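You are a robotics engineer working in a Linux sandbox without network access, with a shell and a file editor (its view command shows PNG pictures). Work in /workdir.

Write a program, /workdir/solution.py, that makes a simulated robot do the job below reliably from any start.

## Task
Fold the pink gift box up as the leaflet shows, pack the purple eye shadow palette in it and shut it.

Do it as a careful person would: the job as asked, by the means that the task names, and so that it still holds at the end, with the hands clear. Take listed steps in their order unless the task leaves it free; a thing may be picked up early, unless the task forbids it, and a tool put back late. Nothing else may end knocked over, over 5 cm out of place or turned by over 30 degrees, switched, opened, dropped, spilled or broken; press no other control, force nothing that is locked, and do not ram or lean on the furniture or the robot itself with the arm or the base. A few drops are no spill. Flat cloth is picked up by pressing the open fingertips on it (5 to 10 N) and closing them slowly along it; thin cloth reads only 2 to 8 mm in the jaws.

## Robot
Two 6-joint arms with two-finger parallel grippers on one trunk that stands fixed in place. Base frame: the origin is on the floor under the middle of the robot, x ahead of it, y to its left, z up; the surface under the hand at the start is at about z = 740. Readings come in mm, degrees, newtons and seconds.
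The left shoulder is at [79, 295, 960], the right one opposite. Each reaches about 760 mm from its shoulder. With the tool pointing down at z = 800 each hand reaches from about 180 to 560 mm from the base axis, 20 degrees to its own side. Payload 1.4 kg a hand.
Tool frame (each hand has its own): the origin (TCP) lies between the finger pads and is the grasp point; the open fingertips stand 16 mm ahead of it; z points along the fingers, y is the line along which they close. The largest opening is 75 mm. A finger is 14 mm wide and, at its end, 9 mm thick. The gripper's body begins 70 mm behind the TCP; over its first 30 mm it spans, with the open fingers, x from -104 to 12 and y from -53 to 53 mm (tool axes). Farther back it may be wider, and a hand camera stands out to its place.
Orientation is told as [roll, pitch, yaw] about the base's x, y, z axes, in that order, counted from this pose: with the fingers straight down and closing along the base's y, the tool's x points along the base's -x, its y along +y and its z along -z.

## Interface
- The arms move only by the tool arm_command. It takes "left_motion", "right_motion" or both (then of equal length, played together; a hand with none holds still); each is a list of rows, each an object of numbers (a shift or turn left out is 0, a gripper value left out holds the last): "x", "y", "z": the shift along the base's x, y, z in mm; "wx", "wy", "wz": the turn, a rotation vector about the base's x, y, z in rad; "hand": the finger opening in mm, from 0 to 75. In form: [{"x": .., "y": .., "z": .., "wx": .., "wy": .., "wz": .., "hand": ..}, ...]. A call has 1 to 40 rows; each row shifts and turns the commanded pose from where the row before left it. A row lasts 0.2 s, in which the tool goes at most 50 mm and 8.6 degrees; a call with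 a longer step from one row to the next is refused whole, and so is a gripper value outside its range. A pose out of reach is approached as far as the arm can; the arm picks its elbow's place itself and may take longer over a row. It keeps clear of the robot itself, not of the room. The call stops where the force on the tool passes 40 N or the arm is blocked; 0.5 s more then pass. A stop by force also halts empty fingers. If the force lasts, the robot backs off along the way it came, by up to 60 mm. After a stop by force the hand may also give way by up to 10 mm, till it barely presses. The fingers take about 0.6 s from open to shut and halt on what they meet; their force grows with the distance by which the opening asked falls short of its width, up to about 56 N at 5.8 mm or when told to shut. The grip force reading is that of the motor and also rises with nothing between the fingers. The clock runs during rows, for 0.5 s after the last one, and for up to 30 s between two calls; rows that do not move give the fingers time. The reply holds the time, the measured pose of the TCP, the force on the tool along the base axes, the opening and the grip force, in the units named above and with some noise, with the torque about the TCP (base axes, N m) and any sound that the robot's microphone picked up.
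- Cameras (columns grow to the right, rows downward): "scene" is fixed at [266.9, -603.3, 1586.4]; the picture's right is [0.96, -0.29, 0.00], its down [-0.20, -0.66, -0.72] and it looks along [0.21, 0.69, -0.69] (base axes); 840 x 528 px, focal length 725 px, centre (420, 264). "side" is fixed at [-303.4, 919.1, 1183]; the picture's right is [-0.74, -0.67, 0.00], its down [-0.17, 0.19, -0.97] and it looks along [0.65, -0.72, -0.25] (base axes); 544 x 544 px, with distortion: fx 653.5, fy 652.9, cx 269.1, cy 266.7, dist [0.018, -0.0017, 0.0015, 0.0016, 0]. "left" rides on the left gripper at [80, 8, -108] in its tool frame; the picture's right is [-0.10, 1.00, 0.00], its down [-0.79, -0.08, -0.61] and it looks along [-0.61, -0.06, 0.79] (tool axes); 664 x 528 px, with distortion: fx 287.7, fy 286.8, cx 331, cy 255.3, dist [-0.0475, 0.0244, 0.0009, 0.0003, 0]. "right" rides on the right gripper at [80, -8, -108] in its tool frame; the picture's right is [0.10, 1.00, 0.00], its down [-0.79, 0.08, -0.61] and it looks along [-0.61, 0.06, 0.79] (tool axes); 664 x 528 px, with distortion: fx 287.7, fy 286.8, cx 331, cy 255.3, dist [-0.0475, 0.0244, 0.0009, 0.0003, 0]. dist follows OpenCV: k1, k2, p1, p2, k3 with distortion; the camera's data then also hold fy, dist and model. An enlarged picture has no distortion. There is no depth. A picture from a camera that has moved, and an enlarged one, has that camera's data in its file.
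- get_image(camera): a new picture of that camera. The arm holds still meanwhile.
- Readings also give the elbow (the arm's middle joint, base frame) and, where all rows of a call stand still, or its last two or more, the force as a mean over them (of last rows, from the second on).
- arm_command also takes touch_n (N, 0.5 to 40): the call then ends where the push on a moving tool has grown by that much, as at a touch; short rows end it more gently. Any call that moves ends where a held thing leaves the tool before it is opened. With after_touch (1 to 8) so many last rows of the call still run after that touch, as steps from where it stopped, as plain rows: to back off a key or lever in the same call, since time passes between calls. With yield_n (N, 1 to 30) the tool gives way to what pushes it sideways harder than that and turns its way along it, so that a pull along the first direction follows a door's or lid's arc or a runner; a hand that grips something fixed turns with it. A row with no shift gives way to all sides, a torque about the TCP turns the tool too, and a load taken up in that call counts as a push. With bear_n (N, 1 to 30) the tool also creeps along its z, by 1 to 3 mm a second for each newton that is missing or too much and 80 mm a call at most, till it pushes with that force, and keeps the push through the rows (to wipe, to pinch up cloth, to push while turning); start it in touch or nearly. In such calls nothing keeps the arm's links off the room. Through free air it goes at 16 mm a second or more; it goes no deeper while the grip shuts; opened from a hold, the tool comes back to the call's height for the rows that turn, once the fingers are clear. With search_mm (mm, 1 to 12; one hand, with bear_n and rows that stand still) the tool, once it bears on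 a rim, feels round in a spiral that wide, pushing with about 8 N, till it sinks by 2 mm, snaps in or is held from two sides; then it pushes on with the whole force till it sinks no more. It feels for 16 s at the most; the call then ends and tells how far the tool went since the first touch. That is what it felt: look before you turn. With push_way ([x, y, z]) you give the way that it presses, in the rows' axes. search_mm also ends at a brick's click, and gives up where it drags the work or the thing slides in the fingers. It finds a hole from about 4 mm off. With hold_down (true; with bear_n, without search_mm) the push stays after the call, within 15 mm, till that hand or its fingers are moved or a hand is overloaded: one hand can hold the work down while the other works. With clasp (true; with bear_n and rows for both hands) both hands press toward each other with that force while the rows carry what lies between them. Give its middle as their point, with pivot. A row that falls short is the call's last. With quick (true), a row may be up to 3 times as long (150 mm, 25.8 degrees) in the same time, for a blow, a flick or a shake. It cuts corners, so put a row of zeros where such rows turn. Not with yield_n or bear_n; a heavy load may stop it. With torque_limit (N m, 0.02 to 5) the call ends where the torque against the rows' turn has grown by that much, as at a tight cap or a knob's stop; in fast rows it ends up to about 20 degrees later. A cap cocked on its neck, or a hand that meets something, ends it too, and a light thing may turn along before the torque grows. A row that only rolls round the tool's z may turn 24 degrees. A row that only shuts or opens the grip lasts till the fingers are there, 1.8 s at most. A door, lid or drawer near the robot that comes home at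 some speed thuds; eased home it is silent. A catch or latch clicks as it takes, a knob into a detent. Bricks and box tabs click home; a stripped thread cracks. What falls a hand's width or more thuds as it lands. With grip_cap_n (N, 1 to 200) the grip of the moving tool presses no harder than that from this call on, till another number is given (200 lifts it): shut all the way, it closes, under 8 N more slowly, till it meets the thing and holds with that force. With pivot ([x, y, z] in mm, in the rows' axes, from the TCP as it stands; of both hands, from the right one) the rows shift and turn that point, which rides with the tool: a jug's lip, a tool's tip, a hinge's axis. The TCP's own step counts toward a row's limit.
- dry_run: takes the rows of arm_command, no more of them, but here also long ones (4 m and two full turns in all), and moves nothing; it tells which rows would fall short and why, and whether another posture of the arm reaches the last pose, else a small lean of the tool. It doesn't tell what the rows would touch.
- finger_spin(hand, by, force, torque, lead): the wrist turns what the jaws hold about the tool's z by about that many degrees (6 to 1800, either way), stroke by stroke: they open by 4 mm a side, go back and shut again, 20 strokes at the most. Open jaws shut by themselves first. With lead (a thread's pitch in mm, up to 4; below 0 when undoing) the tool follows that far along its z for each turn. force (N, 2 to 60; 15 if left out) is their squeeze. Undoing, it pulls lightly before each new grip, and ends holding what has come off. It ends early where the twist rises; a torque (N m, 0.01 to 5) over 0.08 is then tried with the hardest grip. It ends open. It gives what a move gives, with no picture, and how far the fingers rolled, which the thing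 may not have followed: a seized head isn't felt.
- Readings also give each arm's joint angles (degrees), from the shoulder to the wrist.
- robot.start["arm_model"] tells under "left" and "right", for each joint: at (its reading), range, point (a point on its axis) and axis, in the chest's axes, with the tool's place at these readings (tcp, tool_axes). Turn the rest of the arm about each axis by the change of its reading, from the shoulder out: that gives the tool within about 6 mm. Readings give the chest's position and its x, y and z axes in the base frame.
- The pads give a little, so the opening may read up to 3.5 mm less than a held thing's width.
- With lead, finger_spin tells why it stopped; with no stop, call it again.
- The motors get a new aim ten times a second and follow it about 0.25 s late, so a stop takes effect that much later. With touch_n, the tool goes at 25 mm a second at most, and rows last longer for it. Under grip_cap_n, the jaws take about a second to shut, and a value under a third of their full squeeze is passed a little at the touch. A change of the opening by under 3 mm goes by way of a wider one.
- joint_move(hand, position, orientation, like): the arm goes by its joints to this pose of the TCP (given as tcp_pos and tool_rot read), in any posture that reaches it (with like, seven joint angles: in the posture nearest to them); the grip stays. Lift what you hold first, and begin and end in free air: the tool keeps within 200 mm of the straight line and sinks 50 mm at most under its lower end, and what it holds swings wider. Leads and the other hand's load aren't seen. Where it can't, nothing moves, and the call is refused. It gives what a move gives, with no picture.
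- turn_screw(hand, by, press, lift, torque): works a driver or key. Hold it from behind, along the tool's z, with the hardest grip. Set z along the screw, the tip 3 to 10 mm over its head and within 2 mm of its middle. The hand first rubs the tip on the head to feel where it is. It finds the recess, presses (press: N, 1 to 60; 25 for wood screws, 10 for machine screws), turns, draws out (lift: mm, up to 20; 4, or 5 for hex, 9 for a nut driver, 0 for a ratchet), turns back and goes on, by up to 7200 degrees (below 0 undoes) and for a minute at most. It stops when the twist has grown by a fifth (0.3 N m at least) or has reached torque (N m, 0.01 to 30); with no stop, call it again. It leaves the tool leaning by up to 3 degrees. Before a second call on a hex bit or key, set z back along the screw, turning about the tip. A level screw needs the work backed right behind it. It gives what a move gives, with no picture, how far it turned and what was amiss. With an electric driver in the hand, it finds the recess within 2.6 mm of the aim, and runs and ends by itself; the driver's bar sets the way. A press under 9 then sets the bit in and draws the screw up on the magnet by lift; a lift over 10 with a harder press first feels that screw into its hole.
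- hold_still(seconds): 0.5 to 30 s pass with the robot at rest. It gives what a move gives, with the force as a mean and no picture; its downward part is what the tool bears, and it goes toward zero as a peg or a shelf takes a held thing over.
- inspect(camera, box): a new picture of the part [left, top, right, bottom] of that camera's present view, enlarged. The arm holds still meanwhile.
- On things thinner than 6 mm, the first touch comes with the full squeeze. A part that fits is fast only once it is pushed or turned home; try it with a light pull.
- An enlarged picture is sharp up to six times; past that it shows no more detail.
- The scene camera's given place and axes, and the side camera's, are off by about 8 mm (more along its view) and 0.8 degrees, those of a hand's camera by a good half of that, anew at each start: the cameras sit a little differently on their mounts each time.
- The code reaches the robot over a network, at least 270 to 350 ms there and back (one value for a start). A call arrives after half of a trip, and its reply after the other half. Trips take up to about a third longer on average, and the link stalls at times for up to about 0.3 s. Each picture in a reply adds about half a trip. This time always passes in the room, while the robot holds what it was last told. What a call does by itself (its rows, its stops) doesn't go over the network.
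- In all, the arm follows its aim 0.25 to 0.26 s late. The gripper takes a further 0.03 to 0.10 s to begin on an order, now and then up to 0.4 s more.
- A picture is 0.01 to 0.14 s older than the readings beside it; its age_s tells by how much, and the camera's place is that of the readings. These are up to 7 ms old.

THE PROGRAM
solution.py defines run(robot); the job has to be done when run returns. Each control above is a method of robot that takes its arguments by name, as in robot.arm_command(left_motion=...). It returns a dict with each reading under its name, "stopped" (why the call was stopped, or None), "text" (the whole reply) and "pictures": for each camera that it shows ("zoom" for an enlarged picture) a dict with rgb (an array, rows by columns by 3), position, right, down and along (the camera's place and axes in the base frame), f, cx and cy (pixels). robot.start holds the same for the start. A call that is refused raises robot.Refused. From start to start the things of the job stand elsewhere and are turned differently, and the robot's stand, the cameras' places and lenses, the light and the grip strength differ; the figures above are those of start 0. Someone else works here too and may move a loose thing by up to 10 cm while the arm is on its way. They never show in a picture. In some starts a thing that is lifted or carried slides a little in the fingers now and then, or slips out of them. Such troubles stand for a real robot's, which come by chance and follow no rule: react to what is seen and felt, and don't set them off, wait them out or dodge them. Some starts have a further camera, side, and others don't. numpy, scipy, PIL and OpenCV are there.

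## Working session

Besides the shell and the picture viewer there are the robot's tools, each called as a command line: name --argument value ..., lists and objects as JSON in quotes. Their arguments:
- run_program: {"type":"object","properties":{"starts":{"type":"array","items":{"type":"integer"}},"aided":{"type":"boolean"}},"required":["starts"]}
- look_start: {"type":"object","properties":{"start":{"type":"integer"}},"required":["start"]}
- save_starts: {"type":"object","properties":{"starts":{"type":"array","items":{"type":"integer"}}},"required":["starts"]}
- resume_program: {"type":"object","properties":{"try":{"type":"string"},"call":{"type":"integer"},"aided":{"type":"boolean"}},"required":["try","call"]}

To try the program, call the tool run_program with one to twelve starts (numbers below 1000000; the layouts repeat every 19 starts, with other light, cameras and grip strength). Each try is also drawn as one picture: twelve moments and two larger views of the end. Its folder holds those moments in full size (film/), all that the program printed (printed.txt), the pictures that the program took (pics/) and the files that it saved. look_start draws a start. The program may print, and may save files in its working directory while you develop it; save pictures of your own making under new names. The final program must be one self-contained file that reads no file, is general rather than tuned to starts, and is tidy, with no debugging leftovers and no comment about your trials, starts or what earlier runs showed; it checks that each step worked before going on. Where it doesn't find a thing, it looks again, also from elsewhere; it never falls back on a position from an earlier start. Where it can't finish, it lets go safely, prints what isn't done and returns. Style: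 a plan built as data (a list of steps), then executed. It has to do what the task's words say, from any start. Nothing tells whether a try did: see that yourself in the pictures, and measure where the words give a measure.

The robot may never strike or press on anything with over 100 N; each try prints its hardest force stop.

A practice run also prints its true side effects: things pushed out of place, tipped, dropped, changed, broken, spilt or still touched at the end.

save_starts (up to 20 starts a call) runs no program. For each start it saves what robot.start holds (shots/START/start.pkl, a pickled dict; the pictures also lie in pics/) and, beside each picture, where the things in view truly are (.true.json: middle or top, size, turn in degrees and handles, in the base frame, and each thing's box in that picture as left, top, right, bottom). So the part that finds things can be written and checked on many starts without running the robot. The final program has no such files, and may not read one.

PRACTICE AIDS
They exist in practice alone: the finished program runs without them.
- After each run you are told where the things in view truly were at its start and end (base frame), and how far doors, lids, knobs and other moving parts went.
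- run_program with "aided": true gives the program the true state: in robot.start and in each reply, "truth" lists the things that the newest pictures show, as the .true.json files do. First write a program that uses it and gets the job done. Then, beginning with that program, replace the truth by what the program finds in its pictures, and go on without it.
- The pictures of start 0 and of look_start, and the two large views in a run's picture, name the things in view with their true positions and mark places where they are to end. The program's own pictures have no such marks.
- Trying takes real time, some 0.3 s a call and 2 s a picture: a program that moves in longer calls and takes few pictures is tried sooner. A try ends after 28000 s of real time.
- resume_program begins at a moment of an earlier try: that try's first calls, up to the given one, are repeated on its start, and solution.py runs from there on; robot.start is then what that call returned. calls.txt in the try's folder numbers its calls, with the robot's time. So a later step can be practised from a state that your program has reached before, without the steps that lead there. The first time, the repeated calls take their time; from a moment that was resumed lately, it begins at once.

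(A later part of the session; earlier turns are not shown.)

View /tmp/m.png

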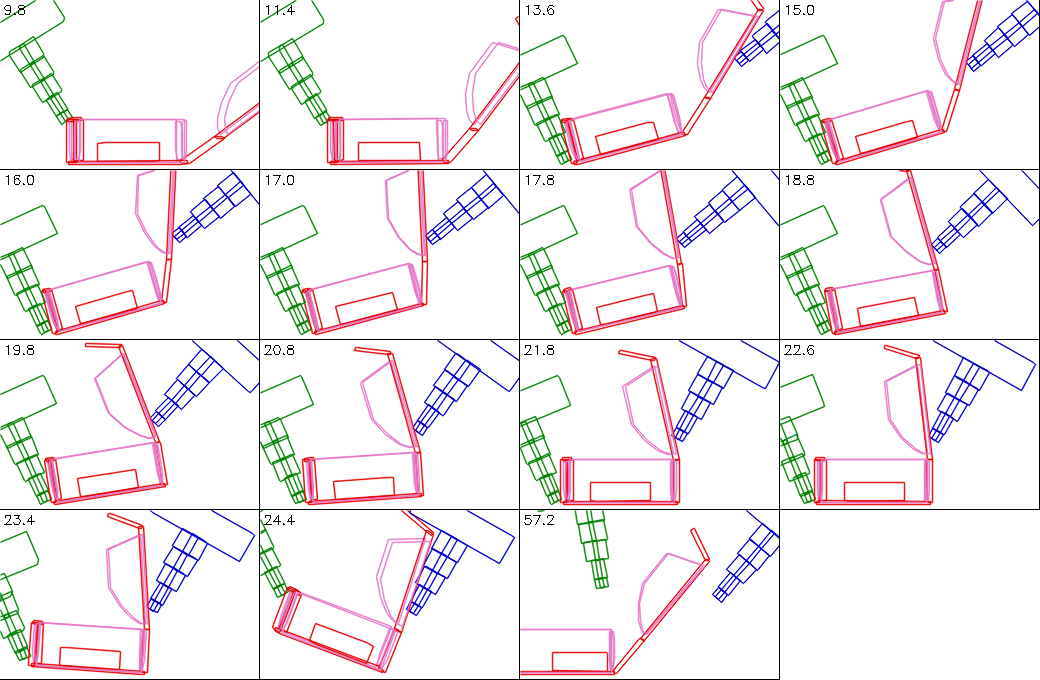

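```bash
cd /workdir && ls && wc -l *.py
```

```text
__pycache__
core.py
dev.py
feas.py
lab.py
mont.py
pics
resume.txt
runs
see.py
shots
skills.py
solution.py
start0
vis.py
xlib.py
  279 core.py
   62 dev.py
   23 feas.py
  140 lab.py
   17 mont.py
   48 see.py
  306 skills.py
   24 solution.py
  119 vis.py
   74 xlib.py
 1092 total
```

```bash
cd /workdir && cat core.py
```

```text
import numpy as np, cv2, pickle, time
from scipy.spatial.transform import Rotation

HANDS = ("left", "right")
TABLE = 740.0


def vec(*a):
    return np.array(a, float)


def shift(x=0.0, y=0.0, z=0.0):
    T = np.eye(4)
    T[:3, 3] = x, y, z
    return T


def _turn(i, j, deg):
    T = np.eye(4)
    c, s = np.cos(np.radians(deg)), np.sin(np.radians(deg))
    T[i, i], T[i, j], T[j, i], T[j, j] = c, -s, s, c
    return T


def rx(deg):
    return _turn(1, 2, deg)


def ry(deg):
    return _turn(2, 0, deg)


def rz(deg):
    return _turn(0, 1, deg)


def twist(x):
    """Pose from a shift (mm) and a rotation vector (degrees)."""
    T = shift(*x[:3])
    T[:3, :3] = cv2.Rodrigues(np.radians(np.array(x[3:6], float)))[0]
    return T


def untwist(T):
    return np.r_[T[:3, 3], np.degrees(Rotation.from_matrix(T[:3, :3]).as_rotvec())]


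def inv(T):
    I = np.eye(4)
    I[:3, :3] = T[:3, :3].T
    I[:3, 3] = -T[:3, :3].T @ T[:3, 3]
    return I


def apply(T, P):
    return np.asarray(P, float) @ T[:3, :3].T + T[:3, 3]


def gap(A, B):
    """Shift and turn, in the common outer frame, that lead from pose A to pose B."""
    return np.r_[B[:3, 3] - A[:3, 3], untwist(B @ inv(A))[3:]]


def blend(A, B, u):
    d = gap(A, B) * u
    T = twist(np.r_[0, 0, 0, d[3:]]) @ A
    T[:3, 3] = A[:3, 3] + d[:3]
    return T


DOWN = ry(180)
TIP = shift(z=16)
LINKS = (20.0, 264.0, 252.2, 74.0)
ELBOW_BEND = 13.76
WRIST_TO_TIP = shift(44, 0, 166.3) @ TIP
Q_LOW, Q_HIGH = vec(-148, -88, 18, -88, -88, -118), vec(148, 118, 175, 88, 88, 118)
STIFFNESS = np.radians(vec(80, 80, 80, 10, 10, 10))
STICTION = vec(0.1, 0.3, 0.2, 0.2, 0.15, 0.15)
CAL_MEAN = np.r_[np.zeros(18), 0.05, 0.05, 0.15, 0.5, 0.5, 0.5]
CAL_SPREAD = np.r_[2, 2, 2, 4, 3, 4, 4, 4, 4, .5, .5, .5, 10, 10, 5, 1, 1, .5, .01, .08, .1, .2, .2, .01]


class Arm:
    def __init__(self, hand, start):
        self.hand, self.sign = hand, (-1 if hand == "left" else 1)
        self.root = shift(60, -300 * self.sign, 960)
        self.cal = CAL_MEAN.copy()
        along, right = vec(-0.609, 0.06 * self.sign, 0.791), vec(0.0975 * self.sign, 0.995, 0)
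        along /= np.linalg.norm(along)
        right -= along * (right @ along)
        right /= np.linalg.norm(right)
        self.mount = shift(80, -8 * self.sign, -124)
        self.mount[:3, :3] = np.array([right, np.cross(along, right), along]).T
        self.read(start)
        self.aim_q = self.q.copy()
        self.bias = np.zeros(6)
        self.drag = np.zeros(6)
        self.goal, self.push = self.pose(), np.zeros(6)
        self.opening, self.lost = self.width, False

    def read(self, reply):
        h, j = self.hand, reply[self.hand + "_joint angles"]
        self.q = vec(self.sign * j[0], j[1], j[3], j[4], self.sign * (j[5] - 90), self.sign * j[6])
        r = reply[h + "_tool_rot"]
        q = self.solve(shift(*reply[h + "_tcp_pos"]) @ rz(r[2]) @ ry(r[1]) @ rx(r[0]) @ DOWN @ TIP)
        if q is not None and np.abs(q - self.q).max() < 0.5:
            self.q = (self.q + q) / 2
        self.width = reply[h + "_grip_width"]

    def resync(self):
        self.aim_q, self.drag = self.q.copy(), np.zeros(6)
        self.goal, self.push, self.opening, self.lost = self.pose(), np.zeros(6), -9, True

    def chain(self, q):
        steps = (rz(q[0]), shift(LINKS[0]) @ ry(q[1]), shift(z=LINKS[1]) @ ry(q[2] - ELBOW_BEND),
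                 shift(z=LINKS[2]) @ ry(q[3] + ELBOW_BEND), shift(z=LINKS[3]) @ rx(q[4]), rz(q[5]), WRIST_TO_TIP)
        frames = [self.root]
        for step in steps:
            frames.append(frames[-1] @ step)
        return np.array(frames[1:])

    def solve(self, T):
        w = (inv(self.root) @ T @ inv(WRIST_TO_TIP))[:3, 3]
        heading = np.degrees(np.arctan2(w[1], w[0]))
        M = (rz(-heading) @ T)[:3, :3]
        pitch = np.arctan2(M[0, 2], M[2, 2]) % (2 * np.pi)
        r, z = np.hypot(w[0], w[1]) - LINKS[0] - LINKS[3] * np.sin(pitch), w[2] - LINKS[3] * np.cos(pitch)
        c = (r * r + z * z - LINKS[1] ** 2 - LINKS[2] ** 2) / (2 * LINKS[1] * LINKS[2])
        if abs(c) > 1:
            return None
        elbow = np.arccos(c)
        shoulder = np.arctan2(r, z) - np.arctan2(LINKS[2] * np.sin(elbow), LINKS[1] + LINKS[2] * c)
        q = np.degrees(vec(0, shoulder, elbow, pitch - shoulder - elbow, -np.arcsin(M[1, 2]), np.arctan2(M[1, 0], M[1, 1])))
        return q + vec(heading, 0, ELBOW_BEND, -ELBOW_BEND, 0, 0)

    def levers(self, q):
        """Joint torques (N m) for each newton at the fingertips, and those of the arm's weight."""
        C = self.chain(q)
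        P, axes = C[:, :3, 3], C[np.arange(6), :3, [2, 1, 1, 1, 0, 2]]
        centres = np.array([(P[1] + P[2]) / 2, (P[2] + P[3]) / 2, (P[3] + P[4]) / 2, P[4], P[4] + 70 * axes[5]])
        weights = -9.81 * np.triu(np.ones((6, 6)))[:, 1:] * vec(1.2, 1.0, 0.45, 0.4, 0.6)
        arm = (weights[:, :, None] * (centres[None] - P[:6, None])).sum(1)
        return np.c_[np.cross(axes, P[6] - P[:6]), axes] / 1000, (axes[:, 0] * arm[:, 1] - axes[:, 1] * arm[:, 0]) / 1000

    def _slip(self, cal):
        return self.root @ twist(cal[12:18]) @ inv(self.root)

    def true_pose(self, q, torque, cal=None):
        cal = self.cal if cal is None else cal
        return self._slip(cal) @ self.chain(q + cal[:6] + cal[18:] * torque)[6]

    def pose(self):
        J, weight = self.levers(self.q)
        return self.true_pose(self.q, weight - self.load())

    def load(self):
        """Joint torques with which the arm pushes on things."""
        lag = self.aim_q - self.bias - self.q
        return (lag - np.clip(lag, -STICTION, STICTION)) * STIFFNESS

    def camera(self, cal=None):
        return self.mount @ twist((self.cal if cal is None else cal)[6:12])

    def plan(self, T, push):
        """Motor angles at which the fingertips truly are at T, and the aim that makes them push so."""
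        q = self.solve(inv(self._slip(self.cal)) @ T)
        if q is None:
            return None, None
        J, weight = self.levers(q)
        q = q - self.cal[:6] - self.cal[18:] * (weight - J @ push)
        return q, q + J @ push / STIFFNESS

    def margin(self, T, push=np.zeros(6)):
        q = self.plan(T, push)[1]
        return -99 if q is None else min((q - Q_LOW).min(), (Q_HIGH - q).min())

    def force(self):
        """Push of the fingertips, from how far the joints lag behind their aim."""
        J = self.levers(self.q)[0][:, :3]
        w = 1 / (STICTION * STIFFNESS + 0.03)
        return np.linalg.lstsq(J * w[:, None], (self.aim_q - self.bias - self.q) * STIFFNESS * w, rcond=None)[0]

    def wrench(self):
        return np.linalg.solve(self.levers(self.q)[0], (self.aim_q - self.bias - self.q) * STIFFNESS)


class Trouble(Exception):
    pass


class Way:
    """A way point of the fingertips."""
    def __init__(self, T, push=(0, 0, 0), opening=None, speed=60, at=None, moment=(0, 0, 0), time=0):
        lever = np.zeros(3) if at is None else at - T[:3, 3]
        self.push = np.array(push, float) if len(push) == 6 else np.r_[push, np.cross(lever, push) + moment]
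        self.T, self.opening, self.speed, self.time = T, opening, speed, time


class Body:
    def __init__(self, robot):
        self.robot = robot
        self.arms = {h: Arm(h, robot.start) for h in HANDS}
        self.reply = robot.start
        self.heard = []

    def take(self, reply):
        self.reply = reply
        for arm in self.arms.values():
            arm.read(reply)

    def _track(self, arm, ways):
        out, T, push, opening = [], arm.goal, arm.push, None
        for way in ways:
            d = gap(T, way.T)
            n = int(np.ceil(max(1, np.linalg.norm(d[:3]) / (0.2 * way.speed), np.linalg.norm(d[3:]) / min(7, 0.07 * way.speed),
                                np.linalg.norm((way.push - push)[:3]) / 2.5, way.time / 0.2) - 1e-6))
            for u in np.arange(1, n + 1) / n:
                width = way.opening if opening is None or way.opening is None else opening + u * (way.opening - opening)
                out.append((blend(T, way.T, u), push + u * (way.push - push), width))
            T, push, opening = way.T, way.push, way.opening
        return out

    def _rows(self, arm, track):
        rows, states = [], []
        last_q, aim, drag, opening = arm.plan(arm.goal, arm.push)[0], arm.aim_q, arm.drag, arm.opening
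        for T, push, width in track:
            q, want = arm.plan(T, push)
            if q is None or (want < Q_LOW - 2).any() or (want > Q_HIGH - 1).any():
                raise Trouble("the %s arm cannot reach %s" % (arm.hand, T[:3, 3].round()))
            drag = np.clip(drag + (q - last_q), -STICTION, STICTION)
            want = want + drag + arm.bias
            d = gap(arm.chain(aim)[6] @ inv(TIP), arm.chain(want)[6] @ inv(TIP))
            row = dict(zip(("x", "y", "z", "wx", "wy", "wz"), map(float, np.r_[d[:3], np.radians(d[3:])])))
            if width is not None and (abs(width - opening) >= 3 or (width in (0, 75) and width != opening)):
                row["hand"] = opening = float(np.clip(width, 0, 75))
            rows.append(row)
            states.append((T, push, opening, want, drag))
            last_q, aim = q, want
        return rows, states

    def move(self, cap=None, **ways):
        options = {} if cap is None else {"grip_cap_n": cap}
        tracks = {h: self._track(self.arms[h], w) for h, w in ways.items()}
        n = max(map(len, tracks.values()))
        plans = {h: self._rows(self.arms[h], t + t[-1:] * (n - len(t))) for h, t in tracks.items()}
        for i in range(0, n, 40):
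            self.take(self.robot.arm_command(**{h + "_motion": rows[i:i + 40] for h, (rows, _) in plans.items()}, **options))
            extra = [l[:150] for l in self.reply["text"].split("\n") if l and not l.startswith(("left_", "right_", "chest", "clock")) and "joints allow" not in l and "stops so far" not in l]
            if extra:
                print("   NOTE", self.robot.calls, extra)
            for h, (_, states) in plans.items():
                arm = self.arms[h]
                arm.goal, arm.push, arm.opening, arm.aim_q, arm.drag = states[min(i + 40, n) - 1]
            if self.reply["stopped"] or "short" in self.reply["text"]:
                for h in plans:
                    self.arms[h].resync()
                return False
        return True

    def free(self, cap=None, **ways):
        """A move that ends in free air, where the readings show what the motors aim at."""
        done = self.move(cap, **ways)
        for h in ways:
            arm = self.arms[h]
            if done and arm.lost:
                arm.aim_q, arm.lost = arm.q + arm.drag + arm.bias, False
                arm.goal = arm.pose()
        return done

    def settle(self, hand, within=1.0, tries=3):
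        """In free air: bring the fingertips to their goal in spite of the joints' friction."""
        arm = self.arms[hand]
        for _ in range(tries):
            if np.linalg.norm(gap(arm.pose(), arm.goal)[:3]) < within:
                break
            miss = arm.plan(arm.goal, arm.push)[0] - arm.q
            keep, arm.bias = arm.bias, arm.bias + miss
            self.move(**{hand: [Way(arm.goal, arm.push)]})
            arm.bias = keep
```

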